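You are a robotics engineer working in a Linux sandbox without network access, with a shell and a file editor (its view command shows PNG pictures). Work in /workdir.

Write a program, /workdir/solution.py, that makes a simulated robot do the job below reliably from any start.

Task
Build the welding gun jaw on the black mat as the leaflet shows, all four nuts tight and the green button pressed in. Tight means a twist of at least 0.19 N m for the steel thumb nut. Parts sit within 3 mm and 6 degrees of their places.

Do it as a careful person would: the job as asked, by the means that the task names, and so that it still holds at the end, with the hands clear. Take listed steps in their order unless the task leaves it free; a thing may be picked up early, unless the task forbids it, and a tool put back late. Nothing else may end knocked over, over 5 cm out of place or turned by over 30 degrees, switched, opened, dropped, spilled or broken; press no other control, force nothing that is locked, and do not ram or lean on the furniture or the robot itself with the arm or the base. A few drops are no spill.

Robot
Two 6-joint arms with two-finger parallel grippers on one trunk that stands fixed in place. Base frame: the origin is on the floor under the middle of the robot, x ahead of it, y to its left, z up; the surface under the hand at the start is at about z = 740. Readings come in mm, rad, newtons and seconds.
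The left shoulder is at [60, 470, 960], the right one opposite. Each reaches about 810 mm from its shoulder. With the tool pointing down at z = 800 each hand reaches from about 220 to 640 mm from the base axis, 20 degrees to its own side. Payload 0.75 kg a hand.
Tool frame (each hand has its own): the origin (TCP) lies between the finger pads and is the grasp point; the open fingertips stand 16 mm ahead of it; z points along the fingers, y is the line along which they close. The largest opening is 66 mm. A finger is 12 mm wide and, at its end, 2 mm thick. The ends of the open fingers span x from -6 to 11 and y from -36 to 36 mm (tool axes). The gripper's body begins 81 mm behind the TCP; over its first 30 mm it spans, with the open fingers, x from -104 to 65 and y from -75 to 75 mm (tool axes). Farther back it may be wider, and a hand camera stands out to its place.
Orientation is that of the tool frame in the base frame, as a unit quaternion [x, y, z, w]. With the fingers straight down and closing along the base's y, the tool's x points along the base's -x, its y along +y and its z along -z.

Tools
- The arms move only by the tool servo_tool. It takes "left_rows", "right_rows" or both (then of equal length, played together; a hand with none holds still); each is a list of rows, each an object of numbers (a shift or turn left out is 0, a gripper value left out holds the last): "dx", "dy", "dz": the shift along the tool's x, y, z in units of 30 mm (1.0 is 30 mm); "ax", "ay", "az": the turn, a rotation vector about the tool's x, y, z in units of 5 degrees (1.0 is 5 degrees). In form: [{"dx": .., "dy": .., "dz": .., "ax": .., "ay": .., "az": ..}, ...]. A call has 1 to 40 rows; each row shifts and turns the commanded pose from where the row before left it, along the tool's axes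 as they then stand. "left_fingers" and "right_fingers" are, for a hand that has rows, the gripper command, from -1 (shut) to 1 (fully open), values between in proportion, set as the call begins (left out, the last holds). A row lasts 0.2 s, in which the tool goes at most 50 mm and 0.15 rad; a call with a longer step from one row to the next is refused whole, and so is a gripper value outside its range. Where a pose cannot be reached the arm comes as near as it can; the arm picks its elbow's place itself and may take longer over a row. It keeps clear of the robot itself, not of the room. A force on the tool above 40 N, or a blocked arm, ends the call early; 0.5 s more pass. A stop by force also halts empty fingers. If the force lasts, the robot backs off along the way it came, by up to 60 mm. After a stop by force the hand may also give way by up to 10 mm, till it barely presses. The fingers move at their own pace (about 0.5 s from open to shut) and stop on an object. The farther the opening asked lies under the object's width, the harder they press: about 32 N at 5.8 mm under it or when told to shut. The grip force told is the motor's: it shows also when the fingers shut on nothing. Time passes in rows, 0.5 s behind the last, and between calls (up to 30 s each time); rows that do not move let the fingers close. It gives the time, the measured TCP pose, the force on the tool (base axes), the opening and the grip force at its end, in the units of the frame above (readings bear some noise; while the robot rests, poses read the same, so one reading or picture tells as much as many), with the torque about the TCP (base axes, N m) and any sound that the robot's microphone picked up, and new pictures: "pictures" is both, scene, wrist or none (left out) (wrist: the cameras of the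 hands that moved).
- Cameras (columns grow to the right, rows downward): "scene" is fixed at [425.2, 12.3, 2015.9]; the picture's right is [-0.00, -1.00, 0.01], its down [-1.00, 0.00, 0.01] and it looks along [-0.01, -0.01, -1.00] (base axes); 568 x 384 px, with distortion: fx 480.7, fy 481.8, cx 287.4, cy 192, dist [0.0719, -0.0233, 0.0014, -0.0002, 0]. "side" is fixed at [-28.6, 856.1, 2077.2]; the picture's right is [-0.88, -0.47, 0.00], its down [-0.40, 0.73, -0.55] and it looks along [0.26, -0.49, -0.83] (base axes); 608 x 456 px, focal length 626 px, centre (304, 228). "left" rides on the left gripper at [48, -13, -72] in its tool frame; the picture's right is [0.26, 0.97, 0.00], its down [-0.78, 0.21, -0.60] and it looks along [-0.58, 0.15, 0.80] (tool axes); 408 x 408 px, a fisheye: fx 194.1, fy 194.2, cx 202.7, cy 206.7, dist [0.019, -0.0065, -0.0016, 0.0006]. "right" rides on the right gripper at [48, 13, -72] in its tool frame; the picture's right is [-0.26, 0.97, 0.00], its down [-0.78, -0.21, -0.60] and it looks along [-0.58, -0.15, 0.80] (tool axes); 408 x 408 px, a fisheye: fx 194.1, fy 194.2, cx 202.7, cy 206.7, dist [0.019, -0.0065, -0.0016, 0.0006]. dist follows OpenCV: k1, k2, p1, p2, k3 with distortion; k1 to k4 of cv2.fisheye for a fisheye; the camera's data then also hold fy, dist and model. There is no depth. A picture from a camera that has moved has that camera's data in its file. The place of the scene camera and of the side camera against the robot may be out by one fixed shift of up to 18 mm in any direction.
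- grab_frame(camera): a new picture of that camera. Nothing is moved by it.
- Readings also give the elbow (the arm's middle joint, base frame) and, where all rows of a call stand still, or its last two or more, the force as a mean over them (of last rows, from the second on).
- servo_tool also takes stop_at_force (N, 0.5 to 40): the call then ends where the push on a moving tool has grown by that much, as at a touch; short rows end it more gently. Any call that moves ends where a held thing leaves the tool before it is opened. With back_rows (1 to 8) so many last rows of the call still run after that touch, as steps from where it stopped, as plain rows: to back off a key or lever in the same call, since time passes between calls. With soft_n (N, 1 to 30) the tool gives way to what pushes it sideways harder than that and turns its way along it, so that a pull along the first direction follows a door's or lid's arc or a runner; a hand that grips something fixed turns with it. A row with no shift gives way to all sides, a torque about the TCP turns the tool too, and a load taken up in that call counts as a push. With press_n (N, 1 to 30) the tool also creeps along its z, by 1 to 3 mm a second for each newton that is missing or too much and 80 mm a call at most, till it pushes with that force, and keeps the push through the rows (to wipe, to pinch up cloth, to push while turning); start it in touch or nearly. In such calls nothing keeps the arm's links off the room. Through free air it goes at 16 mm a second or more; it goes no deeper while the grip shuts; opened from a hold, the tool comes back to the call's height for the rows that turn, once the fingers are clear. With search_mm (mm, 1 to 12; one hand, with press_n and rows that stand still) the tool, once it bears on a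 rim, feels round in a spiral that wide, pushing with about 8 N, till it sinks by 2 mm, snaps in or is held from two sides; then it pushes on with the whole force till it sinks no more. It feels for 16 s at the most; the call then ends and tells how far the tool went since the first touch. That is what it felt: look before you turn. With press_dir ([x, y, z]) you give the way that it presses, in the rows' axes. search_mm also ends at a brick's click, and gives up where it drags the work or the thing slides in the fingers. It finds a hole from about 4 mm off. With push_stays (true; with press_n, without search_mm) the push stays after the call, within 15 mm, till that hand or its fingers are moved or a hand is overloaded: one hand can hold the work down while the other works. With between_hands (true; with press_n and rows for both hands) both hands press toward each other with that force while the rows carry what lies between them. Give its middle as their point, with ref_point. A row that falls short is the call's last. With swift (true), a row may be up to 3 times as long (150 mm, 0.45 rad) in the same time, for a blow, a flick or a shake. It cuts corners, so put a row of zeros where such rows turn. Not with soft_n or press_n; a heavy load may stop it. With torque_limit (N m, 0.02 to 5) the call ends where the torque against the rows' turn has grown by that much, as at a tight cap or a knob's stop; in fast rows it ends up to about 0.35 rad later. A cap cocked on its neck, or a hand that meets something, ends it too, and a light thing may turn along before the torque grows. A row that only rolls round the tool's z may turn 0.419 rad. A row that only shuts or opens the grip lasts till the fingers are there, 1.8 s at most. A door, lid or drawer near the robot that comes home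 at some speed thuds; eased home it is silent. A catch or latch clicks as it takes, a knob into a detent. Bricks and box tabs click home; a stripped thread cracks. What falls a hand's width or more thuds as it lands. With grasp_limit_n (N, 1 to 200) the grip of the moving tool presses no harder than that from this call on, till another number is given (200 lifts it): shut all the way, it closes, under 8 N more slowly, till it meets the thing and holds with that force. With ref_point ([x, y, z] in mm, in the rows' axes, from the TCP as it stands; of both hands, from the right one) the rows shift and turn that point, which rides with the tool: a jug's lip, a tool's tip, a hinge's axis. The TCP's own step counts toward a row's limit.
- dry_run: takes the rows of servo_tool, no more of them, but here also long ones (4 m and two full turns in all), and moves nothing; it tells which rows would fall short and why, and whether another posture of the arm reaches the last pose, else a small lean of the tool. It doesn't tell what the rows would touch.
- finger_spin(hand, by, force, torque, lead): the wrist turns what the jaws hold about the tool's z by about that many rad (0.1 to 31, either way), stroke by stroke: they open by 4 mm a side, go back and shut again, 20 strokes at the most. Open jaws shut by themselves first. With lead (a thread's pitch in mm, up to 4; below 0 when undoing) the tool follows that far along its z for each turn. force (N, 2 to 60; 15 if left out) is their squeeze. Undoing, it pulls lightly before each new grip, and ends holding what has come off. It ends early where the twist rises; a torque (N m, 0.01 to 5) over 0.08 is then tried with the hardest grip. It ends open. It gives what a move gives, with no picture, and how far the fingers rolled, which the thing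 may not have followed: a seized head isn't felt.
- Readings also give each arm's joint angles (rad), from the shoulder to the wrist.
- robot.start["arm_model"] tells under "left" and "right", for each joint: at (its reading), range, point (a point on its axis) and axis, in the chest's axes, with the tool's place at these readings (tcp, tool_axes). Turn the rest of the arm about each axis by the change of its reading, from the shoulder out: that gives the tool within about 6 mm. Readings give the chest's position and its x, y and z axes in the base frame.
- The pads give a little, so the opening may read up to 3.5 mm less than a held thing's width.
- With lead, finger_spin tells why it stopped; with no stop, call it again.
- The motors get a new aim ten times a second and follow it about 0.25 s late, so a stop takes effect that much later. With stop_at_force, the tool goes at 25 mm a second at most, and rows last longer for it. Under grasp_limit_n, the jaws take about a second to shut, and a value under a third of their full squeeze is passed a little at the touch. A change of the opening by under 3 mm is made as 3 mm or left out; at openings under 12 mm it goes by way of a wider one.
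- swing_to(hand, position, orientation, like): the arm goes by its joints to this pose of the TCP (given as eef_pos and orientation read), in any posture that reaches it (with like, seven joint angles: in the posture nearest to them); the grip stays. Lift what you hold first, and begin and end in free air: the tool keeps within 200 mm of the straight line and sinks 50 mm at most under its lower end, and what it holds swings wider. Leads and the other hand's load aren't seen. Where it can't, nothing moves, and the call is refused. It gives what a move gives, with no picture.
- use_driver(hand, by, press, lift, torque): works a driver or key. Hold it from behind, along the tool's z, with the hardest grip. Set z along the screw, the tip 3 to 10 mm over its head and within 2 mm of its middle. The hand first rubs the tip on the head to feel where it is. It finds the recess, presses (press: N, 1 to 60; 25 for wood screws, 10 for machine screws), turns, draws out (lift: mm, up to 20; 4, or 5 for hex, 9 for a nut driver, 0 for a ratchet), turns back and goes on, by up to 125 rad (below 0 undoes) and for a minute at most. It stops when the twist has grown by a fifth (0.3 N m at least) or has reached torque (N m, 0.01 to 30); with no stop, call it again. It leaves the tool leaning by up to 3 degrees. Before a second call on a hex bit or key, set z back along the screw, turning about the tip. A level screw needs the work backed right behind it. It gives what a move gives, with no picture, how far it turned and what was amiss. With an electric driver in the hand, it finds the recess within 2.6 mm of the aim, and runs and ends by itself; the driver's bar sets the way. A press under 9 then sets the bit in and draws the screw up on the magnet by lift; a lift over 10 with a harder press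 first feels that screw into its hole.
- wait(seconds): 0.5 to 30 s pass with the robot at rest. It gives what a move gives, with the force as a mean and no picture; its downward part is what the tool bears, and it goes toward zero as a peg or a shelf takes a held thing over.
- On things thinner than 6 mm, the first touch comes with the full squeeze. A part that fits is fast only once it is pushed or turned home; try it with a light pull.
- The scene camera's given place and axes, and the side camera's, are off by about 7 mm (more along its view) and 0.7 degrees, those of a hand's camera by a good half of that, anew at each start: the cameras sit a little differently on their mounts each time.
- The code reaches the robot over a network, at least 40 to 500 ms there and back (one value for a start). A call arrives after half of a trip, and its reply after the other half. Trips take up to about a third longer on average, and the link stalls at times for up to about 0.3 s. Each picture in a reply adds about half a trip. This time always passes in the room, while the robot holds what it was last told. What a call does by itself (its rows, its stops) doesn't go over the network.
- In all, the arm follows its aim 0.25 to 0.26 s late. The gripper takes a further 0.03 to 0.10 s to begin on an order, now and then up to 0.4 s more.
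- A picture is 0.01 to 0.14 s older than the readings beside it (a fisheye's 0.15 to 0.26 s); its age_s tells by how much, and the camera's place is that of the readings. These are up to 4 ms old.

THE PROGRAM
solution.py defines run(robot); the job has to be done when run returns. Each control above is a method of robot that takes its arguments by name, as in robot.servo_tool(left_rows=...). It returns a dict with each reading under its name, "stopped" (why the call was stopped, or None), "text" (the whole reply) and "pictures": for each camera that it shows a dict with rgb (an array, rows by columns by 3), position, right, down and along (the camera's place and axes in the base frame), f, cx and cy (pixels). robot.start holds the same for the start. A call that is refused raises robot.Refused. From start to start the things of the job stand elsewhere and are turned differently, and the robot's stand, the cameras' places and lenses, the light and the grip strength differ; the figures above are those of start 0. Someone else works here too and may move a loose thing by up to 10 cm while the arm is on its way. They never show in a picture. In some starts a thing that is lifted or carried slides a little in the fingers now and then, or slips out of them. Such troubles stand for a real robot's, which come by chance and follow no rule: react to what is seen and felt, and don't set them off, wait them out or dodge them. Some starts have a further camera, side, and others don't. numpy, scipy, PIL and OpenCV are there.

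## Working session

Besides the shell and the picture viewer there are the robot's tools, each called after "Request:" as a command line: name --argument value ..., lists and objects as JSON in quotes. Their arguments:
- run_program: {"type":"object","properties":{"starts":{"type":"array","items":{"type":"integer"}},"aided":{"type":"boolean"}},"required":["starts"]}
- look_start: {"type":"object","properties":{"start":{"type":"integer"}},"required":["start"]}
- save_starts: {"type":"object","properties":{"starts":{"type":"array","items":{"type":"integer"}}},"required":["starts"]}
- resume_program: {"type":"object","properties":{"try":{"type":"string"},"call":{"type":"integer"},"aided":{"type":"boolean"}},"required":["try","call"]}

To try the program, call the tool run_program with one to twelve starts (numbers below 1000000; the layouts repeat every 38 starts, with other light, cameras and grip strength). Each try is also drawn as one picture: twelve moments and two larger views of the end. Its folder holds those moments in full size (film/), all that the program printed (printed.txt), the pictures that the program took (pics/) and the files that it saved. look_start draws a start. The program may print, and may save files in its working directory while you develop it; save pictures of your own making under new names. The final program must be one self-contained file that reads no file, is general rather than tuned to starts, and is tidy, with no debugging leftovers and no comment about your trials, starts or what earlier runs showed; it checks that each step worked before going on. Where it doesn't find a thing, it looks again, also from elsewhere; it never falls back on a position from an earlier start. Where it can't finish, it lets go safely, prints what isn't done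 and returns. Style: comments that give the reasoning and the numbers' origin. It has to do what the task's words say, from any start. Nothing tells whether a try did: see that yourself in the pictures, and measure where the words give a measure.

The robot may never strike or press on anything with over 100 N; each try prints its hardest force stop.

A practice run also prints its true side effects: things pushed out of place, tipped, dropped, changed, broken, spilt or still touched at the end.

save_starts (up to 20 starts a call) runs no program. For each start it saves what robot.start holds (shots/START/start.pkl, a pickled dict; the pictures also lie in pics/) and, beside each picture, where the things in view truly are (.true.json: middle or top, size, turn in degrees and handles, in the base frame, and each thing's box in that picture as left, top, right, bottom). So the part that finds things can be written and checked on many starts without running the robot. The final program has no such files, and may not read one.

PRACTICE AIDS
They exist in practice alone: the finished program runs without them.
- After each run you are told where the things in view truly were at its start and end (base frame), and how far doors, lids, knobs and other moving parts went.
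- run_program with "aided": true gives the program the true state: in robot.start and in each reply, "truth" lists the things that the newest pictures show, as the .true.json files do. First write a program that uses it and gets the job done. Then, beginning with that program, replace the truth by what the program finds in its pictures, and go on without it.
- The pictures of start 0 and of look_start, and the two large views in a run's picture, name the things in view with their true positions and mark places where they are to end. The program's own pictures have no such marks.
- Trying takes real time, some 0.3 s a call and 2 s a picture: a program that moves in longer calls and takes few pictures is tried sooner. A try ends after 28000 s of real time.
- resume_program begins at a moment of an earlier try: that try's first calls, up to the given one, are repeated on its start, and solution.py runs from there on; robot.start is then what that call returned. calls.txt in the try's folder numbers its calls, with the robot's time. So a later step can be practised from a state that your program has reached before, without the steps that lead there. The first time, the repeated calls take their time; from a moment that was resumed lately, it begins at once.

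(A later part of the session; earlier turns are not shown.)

```bash
cd /workdir; cat src/a_geometry.py src/b_camera.py src/c_parts.py
```

```text
import itertools

import cv2
import numpy as np
from scipy.spatial import ConvexHull

# ----------------------------------------------------------------------------------------------
# Rigid motions. Lengths are mm, angles rad, poses 4 x 4 matrices.
# ----------------------------------------------------------------------------------------------
X, Y, Z = np.eye(3)
DEG = np.pi / 180
TABLE = 740.0  # the bench top, from the task's description


def norm(v):
    return np.linalg.norm(v, axis=-1)


def unit(v):
    v = np.asarray(v, float)
    return v / (norm(v)[..., None] + 1e-12)


def wrap(angle):
    return (angle + np.pi) % (2 * np.pi) - np.pi


def rot(v):
    return cv2.Rodrigues(np.asarray(v, float))[0]


def rotvec(R):
    v = np.array([R[2, 1] - R[1, 2], R[0, 2] - R[2, 0], R[1, 0] - R[0, 1]]) / 2
    s, c = norm(v), (np.trace(R[:3, :3]) - 1) / 2
    if s < 1e-6 and c < 0:
        return cv2.Rodrigues(np.ascontiguousarray(R[:3, :3]))[0].ravel()
    return v * (np.arctan2(s, c) / s if s > 1e-12 else 1.0)


def angle_between(a, b):
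    return np.arctan2(norm(np.cross(a, b)), np.dot(a, b))


def turn_onto(a, b):
    """The least rotation that takes direction a onto b."""
    axis = np.cross(a, b)
    if norm(axis) < 1e-9:
        axis = np.cross(a, X if abs(unit(a)[0]) < 0.9 else Y)
    return rot(unit(axis) * angle_between(a, b))


def pose(p=(0, 0, 0), R=None):
    T = np.eye(4)
    T[:3, 3] = p
    if R is not None:
        T[:3, :3] = R
    return T


def flat_pose(x, y, z, yaw=0.0):
    return pose((x, y, z), rot(Z * yaw))


def inverse(T):
    return pose(-T[:3, :3].T @ T[:3, 3], T[:3, :3].T)


def apply(T, points):
    return np.asarray(points, float) @ T[:3, :3].T + T[:3, 3]


def shifted(T, by):
    return pose(T[:3, 3] + by, T[:3, :3])


def nudged(T, step):
    """T shifted by step[:3] and turned by step[3:] about its own origin, in the outer axes."""
    return pose(T[:3, 3] + step[:3], rot(step[3:]) @ T[:3, :3])


def gap(T, U):
    """The step for which nudged(T, step) is U."""
    return np.r_[U[:3, 3] - T[:3, 3], rotvec(U[:3, :3] @ T[:3, :3].T)]


def heading(T):
    return np.arctan2(T[1, 0], T[0, 0])


def cross_matrix(v):
    return np.array([[0, -v[2], v[1]], [v[2], 0, -v[0]], [-v[1], v[0], 0.0]])


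# ----------------------------------------------------------------------------------------------
# Shapes: unions of convex solids, with the lines that a camera sees of them.
# ----------------------------------------------------------------------------------------------
class Piece:
    """One convex solid or one mark on a face.

    planes: rows (n, d), inside where n.x <= d.   creases: rows (point, tangent, n1, n2) along the
    edges between two faces.   limbs: rows (axis point, axis, radius) of round walls, whose outline
    depends on the viewer.   skin: rows (point, normal) on the surface.
    """

    def __init__(self, paint, planes=None, creases=(), limbs=(), skin=(), bore=None):
        self.paint, self.planes, self.bore = paint, planes, bore
        self.creases = np.vstack(creases) if len(creases) else np.zeros((0, 12))
        self.limbs = np.vstack(limbs) if len(limbs) else np.zeros((0, 7))
        self.skin = np.vstack(skin) if len(skin) else np.zeros((0, 6))


def columns(points, *others):
    return np.hstack([points] + [np.broadcast_to(o, (len(points), np.shape(o)[-1])) for o in others])


def along(a, b, step, least=1):
    n = max(least, int(norm(b - a) / step + 0.37))
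    return a + (np.arange(n)[:, None] + 0.5) / n * (b - a)


def circle(axis, n):
    u = unit(np.cross(axis, Y if abs(axis[1]) < 0.9 else X))
    a = (np.arange(n)[:, None] + 0.5) * 2 * np.pi / n
    return np.cos(a) * u + np.sin(a) * np.cross(axis, u)


def prism(lower, upper, paint, step=4.0):
    """The solid between two level, convex, anticlockwise rings of corners."""
    lower, upper = np.array(lower, float), np.array(upper, float)
    sides = unit(np.cross(np.roll(lower, -1, 0) - lower, upper - lower))
    planes = np.vstack([np.c_[sides, (sides * lower).sum(1)], [*Z, upper[0, 2]], [*-Z, -lower[0, 2]]])
    creases, skin = [], []
    for i, side in enumerate(sides):
        j = (i + 1) % len(sides)
        for ring, face in ((lower, -Z), (upper, Z)):
            creases.append(columns(along(ring[i], ring[j], step), unit(ring[j] - ring[i]), side, face))
        creases.append(columns(along(lower[i], upper[i], step), unit(upper[i] - lower[i]), side, sides[i - 1]))
        for a in along(lower[i], upper[i], 1.5 * step):
            b = lower[j] + (upper[j] - lower[j]) * (a[2] - lower[0, 2]) / (upper[0, 2] - lower[0, 2])
            skin.append(columns(along(a, b, 1.5 * step), side))
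    for ring, face in ((lower, -Z), (upper, Z)):
        low, high = ring.min(0), ring.max(0)
        grid = (along(low * X, high * X, 1.5 * step)[:, None] + along(low * Y, high * Y, 1.5 * step)).reshape(-1, 3) + low * Z
        skin.append(columns(grid[(grid @ sides.T < planes[:-2, 3] - 1).all(1)], face))
    return Piece(paint, planes, creases, skin=skin)


def slab(outline, z0, z1, paint, step=4.0):
    return prism([(x, y, z0) for x, y in outline], [(x, y, z1) for x, y in outline], paint, step)


def rectangle(x0, x1, y0, y1, z):
    y0, y1 = sorted((y0, y1))
    return [(x0, y0, z), (x1, y0, z), (x1, y1, z), (x0, y1, z)]


def box(x0, x1, y0, y1, z0, z1, paint, step=4.0):
    return prism(rectangle(x0, x1, y0, y1, z0), rectangle(x0, x1, y0, y1, z1), paint, step)


def rod(a, b, radius, paint, rims=(True, True), step=2.5):
    a, b = np.array(a, float), np.array(b, float)
    axis = unit(b - a)
    sides = circle(axis, 10)
    planes = np.vstack([np.c_[sides, sides @ a + radius * np.cos(np.pi / 10)], [*axis, axis @ b], [*-axis, -axis @ a]])
    out = circle(axis, max(12, int(2 * np.pi * radius / step + 0.37)))
    creases, skin = [], [columns(c + radius * sides, sides) for c in along(a, b, 2 * step)]
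    for end, face, has_rim in ((a, -axis, rims[0]), (b, axis, rims[1])):
        if has_rim:
            creases.append(columns(end + radius * out, np.cross(axis, out), out, face))
            skin += [columns(end + share * radius * sides, face) for share in (0.3, 0.78)]
    return Piece(paint, planes, creases, [columns(along(a, b, step, 2), axis, [radius])], skin)


def post(x, y, z0, z1, diameter, paint, rims=(True, True)):
    return rod((x, y, z0), (x, y, z1), diameter / 2, paint, rims)


def tube(path, radius, paint):
    return [rod(a, b, radius, paint, (False, False), 4.0) for a, b in zip(path, path[1:])]


def hole(x, y, z0, z1, diameter, through=True):
    out = circle(Z, max(12, int(np.pi * diameter / 2.5 + 0.37)))
    faces = ((z1, Z), (z0, -Z)) if through else ((z1, Z),)
    creases = [columns((x, y, z) + diameter / 2 * out, np.cross(Z, out), n, n) for z, n in faces]
    return Piece("hole", creases=creases, bore=(x, y, z0, z1, diameter / 2))


def lump(points, paint):
    """The convex hull of some points, as an obstacle without lines of its own."""
    faces = ConvexHull(points).equations * [1, 1, 1, -1]
    _, first = np.unique(np.round(faces, 4), axis=0, return_index=True)
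    piece = Piece(paint, faces[first])
    piece.corners = np.array(points, float)
    return piece


class Shape:
    def __init__(self, *pieces):
        self.pieces = pieces
        self.bores = [p.bore for p in pieces if p.bore]
        self.creases = np.vstack([p.creases for p in pieces])
        self.limbs = np.vstack([p.limbs for p in pieces])
        self.crease_piece = np.concatenate([np.full(len(p.creases), i) for i, p in enumerate(pieces)])
        self.limb_piece = np.concatenate([np.full(len(p.limbs), i) for i, p in enumerate(pieces)])
        solids = [p.planes for p in pieces if p.planes is not None]
        most = max(map(len, solids))
        self.planes = np.array([np.vstack([s, np.repeat(s[:1], most - len(s), 0)]) for s in solids])
        skin = np.vstack([p.skin for p in pieces])
        paint = np.concatenate([np.full(len(p.skin), p.paint, object) for p in pieces])
        bare = self.depth(skin[:, :3] + 0.8 * skin[:, 3:]) > 0
        for x, y, _, _, radius in self.bores:
            bare &= norm(skin[:, :2] - (x, y)) > radius + 0.7
        self.skin, self.paint = skin[bare], paint[bare]
        self.cloud = np.vstack([skin[:, :3], self.creases[:, :3]] + [getattr(p, "corners", np.zeros((0, 3))) for p in pieces])
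        self.middle = (self.cloud.min(0) + self.cloud.max(0)) / 2
        self.radius = norm(self.cloud - self.middle).max()

    def depth(self, points):
        """Distance to the nearest solid, below zero inside (an underestimate off corners)."""
        heights = points @ self.planes[..., :3].reshape(-1, 3).T - self.planes[..., 3].ravel()
        return heights.reshape(len(points), *self.planes.shape[:2]).max(2).min(1)

    def sunk(self, points, depth):
        """Which points lie at least this deep in a solid (below zero: that near to one), and not in a hole."""
        inside = self.depth(points) < -depth
        for x, y, _, _, radius in self.bores:
            inside &= norm(points[:, :2] - (x, y)) > radius + depth
        return inside

    def hides(self, points, eye, margin=-0.35):
        """Which points lie behind or in a solid as seen from eye (all in the shape's frame)."""
        hidden = np.zeros(len(points), bool)
        sight = eye - points
        share = np.clip(((self.middle - points) * sight).sum(1) / (sight ** 2).sum(1), 0, 1)
        near = norm(points + share[:, None] * sight - self.middle) < self.radius + abs(margin) + 1
        if near.any():
            normals, size = self.planes[..., :3].reshape(-1, 3).T, (near.sum(), *self.planes.shape[:2])
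            room = (self.planes[..., 3].ravel() + margin - points[near] @ normals).reshape(size)
            rate = (sight[near] @ normals).reshape(size)
            share = room / np.where(np.abs(rate) < 1e-9, 1e-9, rate)
            enters = np.where(rate < -1e-9, share, 0).max(2)
            leaves = np.where(rate >= -1e-9, share, 1).min(2)
            hidden[near] = (np.maximum(enters, 0) < np.minimum(leaves, 1)).any(1)
        return hidden

    def lines(self, eye):
        """Points, tangents, outward directions, piece numbers and is-outline flags facing eye."""
        P, T, N1, N2 = np.split(self.creases, 4, 1)
        sight = unit(eye - P)
        front1, front2 = (sight * N1).sum(1) > 0.02, (sight * N2).sum(1) > 0.02
        C, A, r = self.limbs[:, :3], self.limbs[:, 3:6], self.limbs[:, 6:]
        towards = eye - C
        towards -= (towards * A).sum(1, keepdims=True) * A
        sine = np.minimum(r / (norm(towards)[:, None] + 1e-9), 1)
        forward, aside = unit(towards) * sine, np.cross(A, unit(towards)) * np.sqrt(1 - sine ** 2)
        outside = sine[:, 0] < 0.9
        return dict(
            points=np.vstack([P, C + r * (forward + aside), C + r * (forward - aside)]),
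            tangents=np.vstack([T, A, A]),
            outward=np.vstack([N1 + N2, forward + aside, forward - aside]),
            piece=np.r_[self.crease_piece, self.limb_piece, self.limb_piece],
            outline=np.r_[front1 != front2, outside, outside],
            facing=np.r_[front1 | front2, outside, outside])


# ----------------------------------------------------------------------------------------------
# Pictures
# ----------------------------------------------------------------------------------------------
def some(table, keep):
    return {name: column[keep] for name, column in table.items()}


def log_colours(rgb):
    logs = np.log(rgb.astype(np.float32) + 8)
    return logs @ np.array([[1, -1, 0], [0, -1, 1], [1 / 3] * 3], np.float32).T


def edge_field(tones, clarity):
    """Clarity times (cos, sin) of twice the edge's direction at each pixel, thinned to the edge's middle."""
    gx, gy = (cv2.Sobel(tones, cv2.CV_32F, dx, 1 - dx, ksize=3) / 8 for dx in (1, 0))
    xx, yy, xy = (gx * gx).sum(-1), (gy * gy).sum(-1), (gx * gy).sum(-1)
    power = xx + yy + 1e-6
    weight = clarity(np.sqrt(power)) / cv2.dilate(power, np.ones((3, 3)))
    return np.stack([(xx - yy) * weight, 2 * xy * weight], -1).astype(np.float32)


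def doubled(directions):
    x, y = np.moveaxis(directions, -1, 0)
    return np.stack([x * x - y * y, 2 * x * y], -1)


class View:
    """A picture with its lens and its pose T (columns: right, down, along)."""
    # Brightness and two colour differences; colour counts double, since shadows hardly change it.
    MIX = np.array([[0.33, 0.34, 0.33], [1.0, 0.0, -1.0], [-0.6, 1.2, -0.6]], np.float32)

    def __init__(self, picture):
        self.rgb = np.asarray(picture["rgb"])
        self.told = pose(picture["position"], self.nearest_rotation(picture))
        self.frame = None  # the filter's estimate of the pose, once there is one
        self.used = set()  # the things whose edges in this picture the filter has had
        self.focal = np.array([picture["f"], picture.get("fy", picture["f"])])
        self.centre = np.array([picture["cx"], picture["cy"]])
        self.fisheye = picture.get("model") == "fisheye"
        self.dist = np.asarray(picture.get("dist", np.zeros(5)), float)
        self.screens = []  # (shape, pose in the camera's frame, margin) of the camera's own gripper
        self.tones = self.rgb.astype(np.float32) @ self.MIX.T
        # Most of a picture is even, so its usual slope is the grain that an edge has to stand out of.
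        middle = cv2.blur(self.tones[40:200, 100:300], (3, 1))
        self.grain = float(np.percentile(norm(middle[2:] - middle[:-2]) / 2, 40))

    @staticmethod
    def nearest_rotation(picture):
        u, _, vt = np.linalg.svd(np.array([picture["right"], picture["down"], picture["along"]], float).T)
        return u @ vt

    @property
    def T(self):
        return self.told if self.frame is None else self.frame.T

    @property
    def eye(self):
        return self.T[:3, 3]

    def pixels(self, points):
        T = self.T
        q = (points - T[:3, 3]) @ T[:3, :3]
        k = self.dist
        if self.fisheye:
            r = np.hypot(q[..., 0], q[..., 1]) + 1e-9
            t = np.minimum(np.arctan2(r, q[..., 2]), 1.5)
            t2 = t * t
            xy = q[..., :2] * (t * (1 + t2 * (k[0] + t2 * (k[1] + t2 * (k[2] + t2 * k[3])))) / r)[..., None]
        else:
            x, y = (np.clip(q[..., i] / np.maximum(q[..., 2], 1), -1.2, 1.2) for i in (0, 1))
            r2 = x * x + y * y
            s = 1 + r2 * (k[0] + r2 * (k[1] + r2 * k[4]))
            xy = np.stack([x * s + 2 * k[2] * x * y + k[3] * (r2 + 2 * x * x),
                           y * s + k[2] * (r2 + 2 * y * y) + 2 * k[3] * x * y], -1)
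        return xy * self.focal + self.centre

    def rays(self, pixels):
        xy, k = (np.asarray(pixels, float) - self.centre) / self.focal, self.dist
        if self.fisheye:
            r = t = norm(xy) + 1e-9
            for _ in range(5):
                t2 = t * t
                t = r / (1 + t2 * (k[0] + t2 * (k[1] + t2 * (k[2] + t2 * k[3]))))
            q = np.concatenate([xy * (np.sin(t) / r)[..., None], np.cos(t)[..., None]], -1)
        else:
            bare = xy
            for _ in range(5):
                r2 = (bare ** 2).sum(-1, keepdims=True)
                bare = xy / (1 + r2 * (k[0] + r2 * (k[1] + r2 * k[4])))
            q = unit(np.concatenate([bare, np.ones_like(bare[..., :1])], -1))
        return q @ self.T[:3, :3].T

    def on_level(self, pixels, z):
        rays = self.rays(pixels)
        return self.eye + rays * ((z - self.eye[2]) / np.minimum(rays[..., 2], -0.02))[..., None]

    def inside(self, pixels, border=3):
        height, width = self.rgb.shape[:2]
        ok = ((pixels > border) & (pixels < (width - 1 - border, height - 1 - border))).all(-1)
        if self.fisheye:  # the lens's image circle ends 62 degrees off its axis
            ok &= norm((pixels - self.centre) / self.focal) < 1.07 - border / self.focal[0]
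        return ok

    def sees(self, points, others=()):
        """Which points are in the picture and not behind the gripper or one of others (shape, pose)."""
        ok = self.inside(self.pixels(points))
        screens = [(shape, self.T @ T, margin) for shape, T, margin in self.screens]
        for shape, T, margin in screens + [(shape, T, -0.35) for shape, T in others]:
            if ok.any():
                back = inverse(T)
                ok[ok] = ~shape.hides(apply(back, points[ok]), apply(back, self.eye), margin)
        return ok

    def lines_of(self, shape, T):
        """The lines of a shape at pose T that face this camera, in the base frame."""
        lines = shape.lines(apply(inverse(T), self.eye))
        lines.update(points=apply(T, lines["points"]), tangents=lines["tangents"] @ T[:3, :3].T, outward=lines["outward"] @ T[:3, :3].T)
        return some(lines, lines["facing"] & (norm(np.cross(lines["tangents"], unit(lines["points"] - self.eye))) > 0.2))

    def across(self, points, tangents):
        """Pixels, their lines' normals in the picture, and px along that normal per mm of shift."""
        at = self.pixels(points)
        slopes = (self.pixels(points[:, None] + 0.05 * np.eye(3)) - at[:, None]) / 0.05
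        run = unit(np.einsum("nij,ni->nj", slopes, tangents))
        normals = run[:, ::-1] * (1, -1)
        return at, normals, np.einsum("nij,nj->ni", slopes, normals)

    @staticmethod
    def sample(image, pixels):
        flat = pixels.reshape(-1, 2).astype(np.float32)
        count = len(flat)
        flat = np.vstack([flat, np.zeros((-count % 256 or 0, 2), np.float32)]).reshape(-1, 256, 2)
        if not count:
            return np.zeros(pixels.shape[:-1] + image.shape[2:], image.dtype)
        values = cv2.remap(image, flat, None, cv2.INTER_LINEAR, borderMode=cv2.BORDER_REPLICATE)
        return values.reshape(-1, *image.shape[2:])[:count].reshape(pixels.shape[:-1] + image.shape[2:])

    def edges_near(self, at, normals, reach, most=3):
        """Offsets (px) and clarity (0 to 1) of the clearest edges that cross each normal within reach."""
        steps = np.arange(-2 * int(reach) - 4, 2 * int(reach) + 5) / 2
        spots = at[:, None] + steps[:, None] * normals[:, None]
        run = normals[:, None, ::-1] * (1, -1)
        profile = sum(self.sample(self.tones, spots + k * run) for k in (-1, 0, 1)) / 3
        slope = norm(profile[:, 3:] - profile[:, :-3]) / 1.5
        steps = (steps[3:] + steps[:-3]) / 2
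        before, here, after = slope[:, :-2], slope[:, 1:-1], slope[:, 2:]
        peaks = np.where((here >= before) & (here > after), here, 0)
        exact = steps[1:-1] + 0.25 * (before - after) / np.minimum(before - 2 * here + after, -1e-6)
        order = np.argsort(-peaks, 1)[:, :most]
        return np.take_along_axis(exact, order, 1), self.clarity(np.take_along_axis(peaks, order, 1))

    def clarity(self, slope):
        return np.clip((slope - 1.0 - 1.8 * self.grain) / (7 + 2 * self.grain), 0, 1)


# ----------------------------------------------------------------------------------------------
# The parts, as measured in hand-camera pictures. Rounded edges make small parts look about 0.4 mm
# thinner than they are; the sizes here are the ones that a picture shows. A part's frame has its
# origin under its main hole; when built in, x points to the robot's right, y away from it, z up.
# ----------------------------------------------------------------------------------------------
STUDS = dict(A=(0.0, 0.0), B=(95.0, 0.0), P=(120.0, 50.0), C=(-5.0, 100.0))
LEVER_HOLE, BUTTON_HOLE = (120.0, 100.0), (50.0, 95.0)
STUD_TOP = 62.0
PLATE = [(-25, -16.6), (130, -16.6), (147.8, 1.2), (147.8, 66.6), (95.3, 119), (-10, 119), (-25, 104)]
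TRAY_PEGS = [(-85 + 50 * k, 12) for k in range(3)] + [(-86, -38.5)] + [(-80 + 53 * k, -90) for k in range(4)]
TRAY_STANDS = [(-75, 75, 15), (0, 75, 15), (75, 75, 9), (75, 20, 9)]


class Kind:
    """A sort of thing. rests: the rotations in which it lies still on a level top.

    Turned parts have a profile of (z0, z1, diameter) steps; any turn about their z is as good as another.
    """

    def __init__(self, name, pieces, count=1, profile=None, grips=(), two_faced=False, rests=(np.eye(3),)):
        self.name, self.count, self.profile, self.grips, self.two_faced = name, count, profile, grips, two_faced
        self.shape = Shape(*pieces)
        self.rests = list(rests)
        self.height = self.shape.cloud[:, 2].max()

    def resting(self, R, x, y, level):
        """The pose with rotation R whose middle is over (x, y) and whose lowest point is on level."""
        middle = R @ self.shape.middle
        return pose((x - middle[0], y - middle[1], level - (self.shape.cloud @ R[2]).min()), R)


def turned(name, count, profile, bore, paint, leans):
    """A turned part; leans are the angles of its axis from upright at which it rests."""
    widest = max(profile, key=lambda step: step[2])
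    pieces = [post(0, 0, z0, z1, d, paint, (True, d == widest[2])) for z0, z1, d in profile]
    pieces += [hole(0, 0, 0, profile[-1][1], bore)] if bore else []
    return Kind(name, pieces, count, profile, two_faced=len(profile) == 1, rests=[rot(Y * a * DEG) for a in leans])


def copper(path, tip):
    """A bent copper tube at half the block's height, and the brass tip at its end."""
    path = [np.array([x, y, 9.0]) for x, y in path + [tip]]
    return tube(path[:-1], 7.8, "copper") + tube(path[-2:], 7.3, "brass")


def unlined(piece):
    """A piece that is mostly hidden under something else, so that its edges are no guide."""
    piece.corners, piece.creases = piece.creases[:, :3], piece.creases[:0]
    return piece


def sheet_on_stand(width, height, lean):
    """A sheet that leans back from its lower edge; only its own four edges count as lines."""
    depth = height * np.sin(lean)
    wedge = prism(rectangle(-width / 2, width / 2, 0, depth + 30, 0),
                  rectangle(-width / 2, width / 2, depth, depth + 2, height * np.cos(lean)), "paper", 12)
    wedge.creases = wedge.creases[wedge.creases[:, :3] @ wedge.planes[0, :3] > -0.1]
    return wedge


# Grips of the parts that are not turned: a point between the pads, and the width along y there.
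BASE = Kind("base plate", [slab(PLATE, 0, 8, "blue")] + [post(x, y, 8, STUD_TOP, 7.4, "steel") for x, y in STUDS.values()])
MAT = Kind("mat", [box(-175, 175, -90, 90, 0, 1.8, "black", 9)])
TRAY = Kind("tray", [box(-110, 110, -115, 115, 0, 17.6, "grey", 7), hole(-25, -38.4, 0, 17.6, 6.7, False),
                     hole(45, -38.4, 0, 17.6, 12.7, False)] + [post(x, y, 17.6, 23.3, 6.2, "grey", (False, True)) for x, y in TRAY_PEGS]
            + [unlined(box(x - half, x + half, y - half, y + half, 17.6, 25.8, "grey")) for x, y, half in TRAY_STANDS])
RACK = Kind("rack", [box(x - 6, x + 6, -48, 48, 0, 12, "grey") for x in (-30, 30)] + [box(-24, 24, -3, 3, 0, 6, "grey")])
LEAFLET = Kind("leaflet", [sheet_on_stand(420, 297, 30 * DEG)])
STRIP = Kind("brown strip", [box(-65, 65, -14.9, 14.9, 0, 6, "brown"), hole(-47.5, 0, 0, 6, 14.2), hole(47.5, 0, 0, 6, 14.2)],
             2, grips=[((x, 0, 3), 30) for x in (0, -12, 12)], two_faced=True)
STRAIGHT = Kind("straight arm", [box(-17.4, 135, -14.9, 14.9, 0, 17.6, "steel"), hole(0, 0, 0, 17.6, 13.8), hole(95, 0, 0, 17.6, 13.8)]
                + copper([(135, 0), (252, 0), (261, 4), (264, 13)], (264, 27)), grips=[((x, 0, 9), 30) for x in (101, 92)])
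HOOKED = Kind("hooked arm", [slab([(-71, -16), (31, -16), (35, -12), (35, 12), (31, 16), (-71, 16), (-75, 12), (-75, -12)], 0, 17.6, "steel"),
                             hole(0, 0, 0, 17.6, 18.6), box(-11, 11, 15, 60, 0, 5.8, "steel"), hole(0, 50, 0, 5.8, 6.3)]
              + copper([(35, 0), (52, 2), (80, 28), (96, 35), (114, 37), (130, 31), (140, 20), (141, 8)], (141, -7)),
              grips=[((x, 0, 9), 32) for x in (23, -24, -40)])
CYLINDER = Kind("air cylinder", [box(16, 26, -13.5, 13.5, 0, 27.4, "black", 3), box(26, 77, -12.3, 12.3, 1.4, 26, "steel", 3),
                                 box(77, 87.5, -13.5, 13.5, 0, 27.4, "black", 3), post(0, 0, 0, 11.5, 21.8, "black"), hole(0, 0, 0, 11.5, 9.6),
                                 post(125, 0, 12, 20, 17, "steel"), hole(125, 0, 12, 20, 8), rod((87.5, 0, 15), (117, 0, 15), 2.9, "steel", (False, False))],
                grips=[((x, 0, 14), 25) for x in (52, 44, 60)], rests=[rot(X * a * np.pi / 2) for a in (0, 1, -1, 2)])
TOP = Kind("handle plate", [slab(PLATE, 0, 7.7, "blue"), box(31.4, 86.6, 39, 57.2, 7.7, 38.5, "black"), hole(*BUTTON_HOLE, 0, 7.7, 12.2)]
           + [hole(x, y, 0, 7.7, 8.6) for x, y in STUDS.values()], grips=[((59, 48, 23), 19)])
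WHITE_WASHER = turned("white washer", 2, [(0, 6, 48)], 18.4, "white", [0])
BROWN_WASHER = turned("brown washer", 2, [(0, 5, 24)], 9, "brown", [0])
BUSH = turned("brass bush", 1, [(0, 29.5, 17.5)], 8.6, "brass", [0, 90])
SLEEVE = turned("white sleeve", 2, [(0, 29.7, 12.7)], 8, "white", [0, 90])
SPACER = turned("black spacer", 1, [(0, 17.6, 17.5)], 9, "black", [0, 90])
NUT = turned("thumb nut", 4, [(0, 4.6, 17), (4.6, 15.4, 24.2)], 9, "steel", [0, 90, 180])
PIN = turned("link pin", 1, [(0, 14, 5.6), (14, 22.6, 13.6)], None, "steel", [0, 74, 90, 180])
BUTTON = turned("green button", 1, [(0, 6.8, 11.3), (6.8, 17, 19.6)], None, "green", [0, 90, 180])
SMALL = (BUSH, SLEEVE, SPACER, NUT, PIN, BUTTON, WHITE_WASHER, BROWN_WASHER)
MOVABLE = SMALL + (STRIP, STRAIGHT, HOOKED, CYLINDER, TOP)

# The gripper in the tool frame, measured from its own camera and from the other hand's. The
# fingers (y from half the opening) taper to a tip 10 mm wide whose middle is at x = 3.4.
TIP_Z, PAD_X = 17.8, 3.4
FINGERS = {side: Shape(prism(rectangle(-22.1, 19.8, side * 5.6, side * 26.8, -40), rectangle(-1.5, 8.3, 0, side * 1.9, TIP_Z), "black", 2.5),
                       rod((16.7, side * 6, -48.5), (16.7, side * 25.7, -48.5), 10.7, "black"),
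                       box(-29, 21, side * 5.6, side * 26, -75, -40, "black", 8)) for side in (1, -1)}
BODY = Shape(box(-23, 23, -68, 68, -108, -60, "black", 9), box(-25, 25, -25, 25, -215, -108, "black", 12),
             box(-108, -23, -24, 24, -138, -74, "black", 12))
LENS_BOX = Shape(box(-12, 12, -12, 12, -24, -1, "black", 6))
PLATFORM = Shape(box(-300, 182, -610, 610, 770, 835, "black", 60))  # the robot's own, in the base frame

# How each paint looks beside the bench's wood: log(red / green), log(blue / green) and log brightness,
# less the wood's. Given are a face that looks up, a wall in the shade, and the scatter about them.
PAINTS = dict(
    wood=((0, 0, 0.08), (0.03, -0.04, -0.45), (0.04, 0.06, 0.15)),
    black=((-0.18, 0.29, -0.75), (0, 0.05, -1.9), (0.08, 0.14, 0.22)),
    blue=((-0.45, 0.6, -0.2), (-0.65, 0.72, -1.5), (0.13, 0.1, 0.25)),
    brass=((0, -0.42, 0), (0.18, -0.85, -0.9), (0.1, 0.17, 0.3)),
    brown=((0.15, 0.13, -0.38), (0.2, 0.03, -1.1), (0.07, 0.08, 0.2)),
    copper=((0.29, -0.16, -0.1), (0.37, -0.24, -0.7), (0.09, 0.11, 0.3)),
    green=((-0.97, -0.29, -0.5), (-0.66, -0.46, -1.3), (0.25, 0.18, 0.3)),
    grey=((-0.22, 0.32, 0.08), (-0.12, 0.23, -0.9), (0.04, 0.06, 0.15)),
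    steel=((-0.21, 0.3, 0.42), (-0.03, 0.08, -0.55), (0.06, 0.09, 0.25)),
    white=((-0.2, 0.28, 0.4), (-0.1, 0.19, -0.35), (0.05, 0.07, 0.2)),
    paper=((-0.12, 0.17, 0.1), (-0.3, 0.35, -0.7), (0.08, 0.09, 0.25)))
```

```bash
cd /workdir; cat src/d_belief.py src/e_arm.py
```

```text
# ----------------------------------------------------------------------------------------------
# What is known: one Kalman filter over the arms' errors, the cameras' mounts and all things' poses
# ----------------------------------------------------------------------------------------------
def spread(mm, degrees):
    """Covariance of a pose from standard deviations (one number or three each)."""
    return np.diag(np.r_[np.broadcast_to(mm, 3), np.broadcast_to(degrees, 3) * DEG] ** 2)


def carry(lever):
    """Takes a small shift and turn at one point of a body to the point lever away."""
    M = np.eye(6)
    M[:3, 3:] = -cross_matrix(lever)
    return M


def both(R):
    return np.kron(np.eye(2), R)


class Frame:
    """An uncertain pose, given in a parent frame or in the base frame."""

    def __init__(self, belief, T, covariance, parent=None):
        self.belief, self.local, self.parent = belief, T, parent
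        belief.add(self, covariance)

    @property
    def T(self):
        return self.local if self.parent is None else self.parent.T @ self.local

    def absorb(self, step):
        self.local = nudged(self.local, step)

    def slopes(self):
        """Shift and turn of this frame in the base frame for a step in the filter's state."""
        if self.parent is None:
            J = np.zeros((6, len(self.belief.P)))
            J[:, self.slot] = np.eye(6)
            return J
        outer = self.parent.T
        J = carry(outer[:3, :3] @ self.local[:3, 3]) @ self.parent.slopes()
        J[:, self.slot] += both(outer[:3, :3])
        return J

    def slopes_against(self, other):
        return self.slopes() - carry(self.T[:3, 3] - other.T[:3, 3]) @ other.slopes()

    def hang_on(self, parent):
        """From now on this frame moves with parent (None: it stays where it is)."""
        T = self.T
        J = self.slopes() if parent is None else both(parent.T[:3, :3].T) @ self.slopes_against(parent)
        self.belief.replace(self, J)
        self.local, self.parent = T if parent is None else inverse(parent.T) @ T, parent

    def loosen(self, covariance):
        self.belief.P[self.slot, self.slot] += covariance

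    def reset(self, T, covariance, parent=None):
        self.belief.replace(self, np.zeros((6, len(self.belief.P))))
        self.local, self.parent = T, parent
        self.loosen(covariance)


class Thing(Frame):
    def __init__(self, belief, kind, T, covariance, parent=None):
        super().__init__(belief, T, covariance, parent)
        self.kind, self.shape = kind, kind.shape
        self.sure = True  # its pose is good enough to steady a picture by
        self.built = False

    @property
    def middle(self):
        return apply(self.T, self.shape.middle)

    @property
    def cloud(self):
        return apply(self.T, self.shape.cloud)

    def wobble(self, mm, degrees):
        """A covariance for this thing; a turned part's spin about its own axis never shows, so it gets none."""
        keep = np.eye(6)
        if self.kind.profile:
            keep[3:, 3:] -= np.outer(self.local[:3, 2], self.local[:3, 2])
        return keep @ spread(mm, degrees) @ keep


class Belief:
    def __init__(self):
        self.P = np.zeros((0, 0))
        self.members = []
        self.random = np.random.default_rng(0)

    def add(self, member, covariance):
        n = len(self.P)
        member.slot, member.prior = slice(n, n + len(covariance)), covariance
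        self.P = np.pad(self.P, (0, len(covariance)))
        self.P[member.slot, member.slot] = covariance
        self.members.append(member)

    def remove(self, member):
        self.members.remove(member)
        keep = np.delete(np.arange(len(self.P)), member.slot)
        self.P, n = self.P[np.ix_(keep, keep)], 0
        for other in self.members:
            size = other.slot.stop - other.slot.start
            other.slot, n = slice(n, n + size), n + size

    def replace(self, member, J):
        """The member's error becomes J times the present state's."""
        rows = J @ self.P
        rows[:, member.slot] = rows @ J.T
        self.P[member.slot], self.P[:, member.slot] = rows, rows.T

    def absorb(self, step):
        for member in self.members:
            member.absorb(step[member.slot])

    def observe(self, J, miss, sigma):
        """A direct measurement: J times the state's error equals miss, give or take sigma."""
        PJ = self.P @ J.T
        gain = np.linalg.solve(J @ PJ + np.diag(np.broadcast_to(sigma, len(J)) ** 2), PJ.T).T
        self.P -= gain @ PJ.T
        self.absorb(gain @ miss)

    def snapshot(self, frame):
        """A new frame that keeps frame's present pose, and still gains from all that is learned later."""
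        copy = Frame(self, np.eye(4), np.zeros((6, 6)), frame)
        copy.hang_on(None)
        return copy


class Match:
    """Fits the lines of some things to the edges in some pictures; keep() then teaches the filter.

    sightings: (view, thing, lines) triples. The unknowns are the shift and turn of each thing
    against each view, with the covariance that the filter gives them.
    """
    FLOOR = spread(0.12, 0.12)  # what lens and model errors leave open, however many edges agree

    def __init__(self, belief, sightings):
        self.belief, self.sightings = belief, sightings
        self.A = np.vstack([thing.slopes_against(view.frame) for view, thing, _ in sightings])
        self.C = self.A @ belief.P @ self.A.T
        self.steps = np.zeros(len(self.A))
        self.lay()

    def lay(self):
        """Projects the lines as the present steps have them."""
        self.laid = []
        for (view, thing, lines), step in zip(self.sightings, self.steps.reshape(-1, 6)):
            R, origin = rot(step[3:]), thing.T[:3, 3]
            arms = (lines["points"] - origin) @ R.T
            at, normals, g = view.across(origin + step[:3] + arms, lines["tangents"] @ R.T)
            # Points closer than 3 px see the same pixels; inner edges are fainter than outlines.
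            weights = np.minimum(1, norm(g)) * np.where(lines["outline"], 1, 0.7)
            self.laid.append((view, at, normals, np.c_[g, np.cross(arms, g)], weights))

    def search(self, width=1.0):
        """Random search through all that the covariance allows, narrowing round the best draws."""
        values, vectors = np.linalg.eigh(self.C * width ** 2)
        L = vectors * np.sqrt(np.maximum(values, 0))
        G = np.vstack([J @ L[6 * k:6 * k + 6] for k, (*_, J, _) in enumerate(self.laid)])
        _, sizes, basis = np.linalg.svd(G / np.sqrt(len(G)), full_matrices=False)
        basis = basis[sizes > 0.25][:12]
        if not len(basis) or norm(sizes) < 0.7:
            return
        G, reach = G @ basis.T, int(np.clip(3 * norm(sizes) + 3, 6, 36))
        pick = self.belief.random.permutation(len(G))[:500]
        offsets, clarity, weights = (np.concatenate(c)[pick] for c in zip(*(
            (*view.edges_near(at, normals, reach, 7), w) for view, at, normals, _, w in self.laid)))
        G, grid = G[pick].astype(np.float32), np.arange(-2 * reach, 2 * reach + 1, dtype=np.float32) / 2
        elite = np.zeros((1, len(basis)))
        blurs = np.geomspace(np.clip(norm(sizes) / 3, 1, 3), 0.8, 5)
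        for blur, count, jitter in zip(blurs, (2500, 900, 700, 500, 400), (1, 0.3, 0.15, 0.08, 0.04)):
            merit = (clarity[..., None] * np.exp(-0.5 * ((offsets[..., None] - grid) / blur) ** 2)).max(1)
            merit = (merit - merit.mean(1, keepdims=True)) * weights[:, None]
            draws = elite[np.arange(count) % len(elite)] + self.belief.random.normal(size=(count, len(basis))) * np.minimum(
                1, jitter * sizes[0] / sizes[:len(basis)]) ** 0.5 * jitter ** 0.5
            draws[:len(elite)] = elite
            cells = np.clip(np.rint(2 * draws.astype(np.float32) @ G.T).astype(np.int32) + 2 * reach, 0, 4 * reach)
            scores = merit[np.arange(len(G)), cells].sum(1) - 0.6 * (draws ** 2).sum(1)
            elite = draws[np.argsort(-scores)[:int(4 + 16 * jitter)]]
        self.steps = L @ basis.T @ elite[0]
        self.lay()

    def refine(self, blurs=(1.6, 1.2, 0.8, 0.6)):
        """Gauss-Newton steps on the nearest clear edges, those far off counting less and less."""
        size = len(self.C)
        for blur in blurs:
            self.H, self.b, self.support = np.zeros((size, size)), np.zeros(size), []
            for k, (view, at, normals, J, weights) in enumerate(self.laid):
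                offsets, clarity = view.edges_near(at, normals, 4, 3)
                best = (clarity * np.exp(-0.125 * (offsets / blur) ** 2)).argmax(1)[:, None]
                miss, clarity = (np.take_along_axis(a, best, 1)[:, 0] for a in (offsets, clarity))
                w = weights * clarity / (1 + (miss / blur) ** 2) ** 2 / 0.6 ** 2
                cell = slice(6 * k, 6 * k + 6)
                H, b = J.T @ (J * w[:, None]), J.T @ (w * (miss + J @ self.steps[cell]))
                soften = np.linalg.inv(np.eye(6) + H @ self.FLOOR)
                self.H[cell, cell], self.b[cell] = soften @ H, soften @ b
                self.support.append((weights @ (clarity * (abs(miss) < 1.2)), weights.sum()))
            self.pull = np.linalg.solve(np.eye(size) + self.H @ self.C, self.b)
            self.steps = self.C @ self.pull
            self.lay()
        return self

    def share(self, thing=None):
        """The share of the lines (of one thing) that have a clear edge on them."""
        found, total = np.sum([s for s, (_, t, _) in zip(self.support, self.sightings) if thing in (None, t)], 0)
        return found / (total + 1e-9)

    def surprise(self):
        """How many standard deviations the fit lies from what was believed."""
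        return np.sqrt(max(self.pull @ self.steps, 0))

    def keep(self):
        PA = self.belief.P @ self.A.T
        P = self.belief.P - PA @ np.linalg.solve(np.eye(len(self.C)) + self.H @ self.C, self.H) @ PA.T
        self.belief.P = (P + P.T) / 2
        self.belief.absorb(PA @ self.pull)
        for view, thing, _ in self.sightings:
            view.used.add(thing)


# ----------------------------------------------------------------------------------------------
# The arms. Link lengths and ranges are those of robot.start["arm_model"].
# ----------------------------------------------------------------------------------------------
ELBOW = np.array([59.55, 0, 300])
UPPER_ARM, KINK, FOREARM, HAND = norm(ELBOW), np.arctan2(ELBOW[0], ELBOW[2]), 300.0, 199.8
# A little inside the ranges, and away from a straight elbow or wrist, where rows fall short.
LOWEST = np.array([-170, -95, 11.2 + 19, -120, 14, -168]) * DEG
HIGHEST = np.array([170, 66, 165, 120, 121, 168]) * DEG
OPEN = 66.0
DOWN = np.diag([-1.0, 1, -1])


class Trouble(Exception):
    """A step has not worked; whoever catches this looks again."""


def quaternion_to_matrix(q):
    q = unit(q) * np.sign(q[3] or 1)
    return rot(unit(q[:3]) * 2 * np.arctan2(norm(q[:3]), q[3]))


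def matrix_to_quaternion(R):
    v = rotvec(R)
    return [*(unit(v) * np.sin(norm(v) / 2)), np.cos(norm(v) / 2)]


class Tool(Frame):
    """Where a tool truly is, given its joint readings.

    The readings miss the truth by six joint offsets, four joints' sag under gravity and a shifted,
    tilted shoulder mount. What these leave (about 1 mm) is this frame's own error, which holds
    nearby and fades as the arm moves on.
    """
    LOCAL = spread(0.9, 0.22)

    class Errors:
        def __init__(self, belief):
            self.values = np.zeros(16)
            belief.add(self, np.diag(np.r_[np.array([1.8, 1.8, 1.8, 2.5, 2, 2, 0.5, 0.5, 0.5, 0.5]) * DEG, 3, 3, 3, [0.4 * DEG] * 3] ** 2))

        def absorb(self, step):
            self.values += step

    def __init__(self, belief, shoulder, q):
        super().__init__(belief, None, self.LOCAL)
        self.shoulder, self.q, self.rest, self.errors = shoulder, q, np.zeros(6), self.Errors(belief)
        self.absorb(np.zeros(6))

    def chain(self, q):
        """The pose that joint angles q give a flawless arm, and each joint's place and axis."""
        waist = rot(Z * q[0])
        upper = waist @ rot(Y * q[1])
        lower = upper @ rot(Y * q[2])
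        rolled = lower @ rot(Z * q[3])
        R = rolled @ rot(Y * q[4]) @ rot(Z * q[5])
        elbow = self.shoulder + upper @ ELBOW
        wrist = elbow + FOREARM * lower[:, 2]
        return (pose(wrist + HAND * R[:, 2], R), np.array([self.shoulder, self.shoulder, elbow, wrist, wrist, wrist]),
                np.array([Z, waist[:, 1], upper[:, 1], lower[:, 2], rolled[:, 1], R[:, 2]]))

    def solve(self, T):
        """The flawless arm's joint angles for one or many poses, elbow up (straight if out of reach)."""
        x, y, z = np.moveaxis(T[..., :3, 3] - HAND * T[..., :3, 2] - self.shoulder, -1, 0)
        bend = np.arccos(np.clip((x * x + y * y + z * z - UPPER_ARM ** 2 - FOREARM ** 2) / (2 * UPPER_ARM * FOREARM), -1, 1))
        waist = np.arctan2(y, x)
        pitch = np.arctan2(np.hypot(x, y), z) - np.arctan2(FOREARM * np.sin(bend), UPPER_ARM + FOREARM * np.cos(bend)) + bend
        side = np.stack([-np.sin(waist), np.cos(waist), 0 * waist], -1)
        ahead = np.stack([np.cos(waist) * np.sin(pitch), np.sin(waist) * np.sin(pitch), np.cos(pitch)], -1)
        M = np.stack([np.cross(side, ahead), side, ahead], -2) @ T[..., :3, :3]
        return np.stack([waist, pitch - bend - KINK, bend + KINK, np.arctan2(M[..., 1, 2], M[..., 0, 2]),
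                         np.arccos(np.clip(M[..., 2, 2], -1, 1)), np.arctan2(M[..., 2, 1], -M[..., 2, 0])], -1)

    def loads(self, q):
        """Gravity's torque (N m) on each joint, for about 0.8, 0.8 and 1 kg in the three links."""
        T, places, axes = self.chain(q)
        centres = np.array([(places[1] + places[2]) / 2, (places[2] + places[3]) / 2, (places[3] + T[:3, 3]) / 2])
        masses = np.array([[0, 0, 0], [0.8, 0.8, 1], [0, 0.8, 1], [0, 0, 1], [0, 0, 1], [0, 0, 0]])
        moments = masses @ centres - masses.sum(1, keepdims=True) * places
        return 9.8e-3 * (moments[:, 0] * axes[:, 1] - moments[:, 1] * axes[:, 0])

    def bent(self, q):
        return self.errors.values[:6] + np.r_[0, self.errors.values[6:10], 0] * self.loads(q)

    def mount(self):
        return nudged(pose(self.shoulder), self.errors.values[10:]) @ pose(-self.shoulder)

    def truly(self, q):
        return nudged(self.mount() @ self.chain(q + self.bent(q))[0], self.rest)

    def readings_for(self, T):
        """The joint readings at which the tool is truly at T."""
        q = self.solve(inverse(self.mount()) @ nudged(T, -self.rest))
        return q - self.bent(q)

    def slack(self, T):
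        """How far (rad) the joints stay inside their working ranges at one or many poses; below 0 is out of reach."""
        q = self.solve(inverse(self.mount()) @ T)
        read = q - self.bent(self.q)
        return np.minimum(np.minimum(read - LOWEST, HIGHEST - read).min(-1), q[..., 2] - LOWEST[2])

    def absorb(self, step):
        self.rest = self.rest + step
        self.known = None

    @property
    def T(self):
        if self.known is None:
            self.known = self.truly(self.q)
        return self.known

    def slopes(self):
        J = super().slopes()
        T, places, axes = self.chain(self.q + self.bent(self.q))
        joints = np.c_[np.cross(axes, T[:3, 3] - places), axes].T
        J[:, self.errors.slot] = np.c_[joints, (joints * self.loads(self.q))[:, 1:5], carry(T[:3, 3] - self.shoulder)]
        return J

    def moved_to(self, q):
        way = norm(q - self.q)
        if way > 1e-4:
            stays = np.exp(-way / (30 * DEG))
            J = np.zeros((6, len(self.belief.P)))
            J[:, self.slot] = stays * np.eye(6)
            self.belief.replace(self, J)
            # The second term is the encoders' step of 0.088 degrees.
            self.loosen((1 - stays ** 2) * self.LOCAL + spread(0.2, 0.04))
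            self.q, self.rest, self.known = q, stays * self.rest, None


class Arm:
    """Moves one hand to true poses, allowing for the joints' friction."""

    def __init__(self, robot, belief, side):
        self.robot, self.side = robot, side
        self.sign = 1 if side == "left" else -1
        start = robot.start
        self.tool = Tool(belief, np.array([60.0, 470 * self.sign, 960]), self.angles(start))
        told = pose(start[side + "_eef_pos"], quaternion_to_matrix(start[side + "_orientation"]))
        self.lens_box = inverse(told) @ View(start["pictures"][side]).told
        self.camera = Frame(belief, self.lens_box, spread((3.2, 2.5, 3.8), 0.35), self.tool)
        self.wood = None  # the bench's colour in this camera
        self.aim = None  # the commanded pose, while it is known
        self.learned, self.droop = np.zeros((2, 6)), np.zeros(6)
        self.lean = np.zeros(6)  # which way each joint was last drawn
        self.held = None
        self.opening = OPEN
        self.read(start)

    def angles(self, reply):
        q = np.array(reply[self.side + "_joint angles"])[[0, 1, 3, 4, 5, 6]]
        return q * [-self.sign, 1, 1, -self.sign, 1, -self.sign]

    def read(self, reply):
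        self.reply = reply
        self.tool.moved_to(self.angles(reply))
        self.width = reply[self.side + "_width"]
        self.force = np.array(reply.get(self.side + "_mean force") or reply[self.side + "_force"])
        if reply.get("stopped"):
            self.aim = None
        return reply

    @property
    def T(self):
        return self.tool.T

    @property
    def q(self):
        return self.tool.q

    def radial(self, place):
        """The level direction from the shoulder to a place."""
        return unit((place - self.tool.shoulder) * (1, 1, 0))

    def within_reach(self, T):
        """T, drawn towards the shoulder as far as the elbow needs it."""
        for _ in range(60):
            if self.tool.solve(inverse(self.tool.mount()) @ T)[2] > LOWEST[2]:
                break
            T = shifted(T, -3 * self.radial(T[:3, 3] - HAND * T[:3, 2]))
        return T

    def pieces(self, opening):
        """The gripper's shapes with their poses in the tool frame."""
        return [(FINGERS[s], pose((0, s * opening / 2, 0))) for s in (1, -1)] + [(BODY, np.eye(4)), (LENS_BOX, self.lens_box)]

    def play(self, q):
        """Reading minus command of each joint while its angle rises (row 0) or falls (row 1).

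        Friction holds a joint anywhere between the two, and grows with the load that it lifts.
        """
        load = self.tool.loads(q)
        rising = [-0.12, 0.22, -0.1, -0.13, -0.12, -0.2]
        falling = [0.18, 0.55 + 0.24 * load[1], 0.8, 0.13, 0.25, 0.2]
        return np.array([rising, falling]) * DEG + self.learned + self.droop

    def command_for(self, q, before):
        """The commanded joint angles that draw the joints from before to q.

        A joint that hardly has to move keeps its side of the play, since crossing it jolts the arm.
        """
        rising, falling = self.play(q)
        self.lean = np.clip(self.lean + (q - before) / (0.05 * DEG), -1, 1)
        return q - (rising + falling) / 2 - self.lean * (rising - falling) / 2

    def learn(self, q, before):
        """After a free move from before towards q: mends the play of the joints that have moved."""
        miss = np.clip(self.q - q, -0.8 * DEG, 0.8 * DEG) * (abs(self.lean) == 1) * (abs(self.q - before) > 0.15 * DEG)
        self.learned[(self.lean < 0).astype(int), range(6)] += 0.2 * miss
        self.droop += 0.3 * miss

    def rows(self, aims, pace):
        """Rows that take the command through these poses, at most pace mm or pace / 300 rad each."""
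        rows = []
        for aim in aims:
            step = gap(self.aim, aim)
            count = int(max(norm(step[:3]) / pace, norm(step[3:]) / min(pace / 300, 0.14))) + 1
            for _ in range(count):
                R = self.aim[:3, :3]
                rows.append(dict(zip(("dx", "dy", "dz", "ax", "ay", "az"), map(float, np.r_[step[:3] / 30 @ R, step[3:] / (5 * DEG) @ R] / count))))
                self.aim = nudged(self.aim, step / count)
        return rows

    def servo(self, rows, opening=None, **options):
        if opening is not None:
            self.opening = float(np.clip(opening, 0, OPEN))
            options[self.side + "_fingers"] = 2 * self.opening / OPEN - 1
        return self.read(self.robot.servo_tool(**{self.side + "_rows": rows}, **options))

    def swing(self, q):
        """Goes to joint readings q by an absolute order, which also makes the command known again."""
        q = self.command_for(q, self.q)
        aim = self.tool.chain(q)[0]
        like = np.insert(q * [-self.sign, 1, 1, -self.sign, 1, -self.sign], 2, 0)
        self.aim = aim
        self.read(self.robot.swing_to(hand=self.side, position=list(map(float, aim[:3, 3])),
                                      orientation=list(map(float, matrix_to_quaternion(aim[:3, :3]))), like=list(map(float, like))))

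    def follow(self, path, pace=45, picture=False, free=True, **options):
        """Follows a path of joint readings; free says that nothing will touch the hand on the way."""
        if self.aim is None:  # after a stop the command is the measured pose
            self.aim, self.lean = self.tool.chain(self.q)[0], np.zeros(6)
        start = self.q
        rows = self.rows([self.tool.chain(self.command_for(q, before))[0] for q, before in zip(path, [start] + list(path))], pace)
        rows += [{}] * (2 if picture else 1)  # a fisheye's picture is up to 0.26 s old
        while rows:
            call, rows = rows[:40], rows[40:]
            reply = self.servo(call, pictures="wrist" if picture and not rows else "none", **options)
            if reply["stopped"]:
                raise Trouble(f"the {self.side} hand was stopped: {reply['stopped']}")
        if free and len(path):
            self.learn(path[-1], start)
        return reply

    def line(self, *poses, step=20.0):
        """Joint readings along straight ways through these true poses, at most step mm apart."""
        path = []
        for T, U in zip((self.T,) + poses, poses):
            way = gap(T, U)
            count = int(max(norm(way[:3]) / step, norm(way[3:]) / max(step / 200, 0.05))) + 1
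            path += [self.tool.readings_for(self.within_reach(nudged(T, way * (k + 1) / count))) for k in range(count)]
        return path
```

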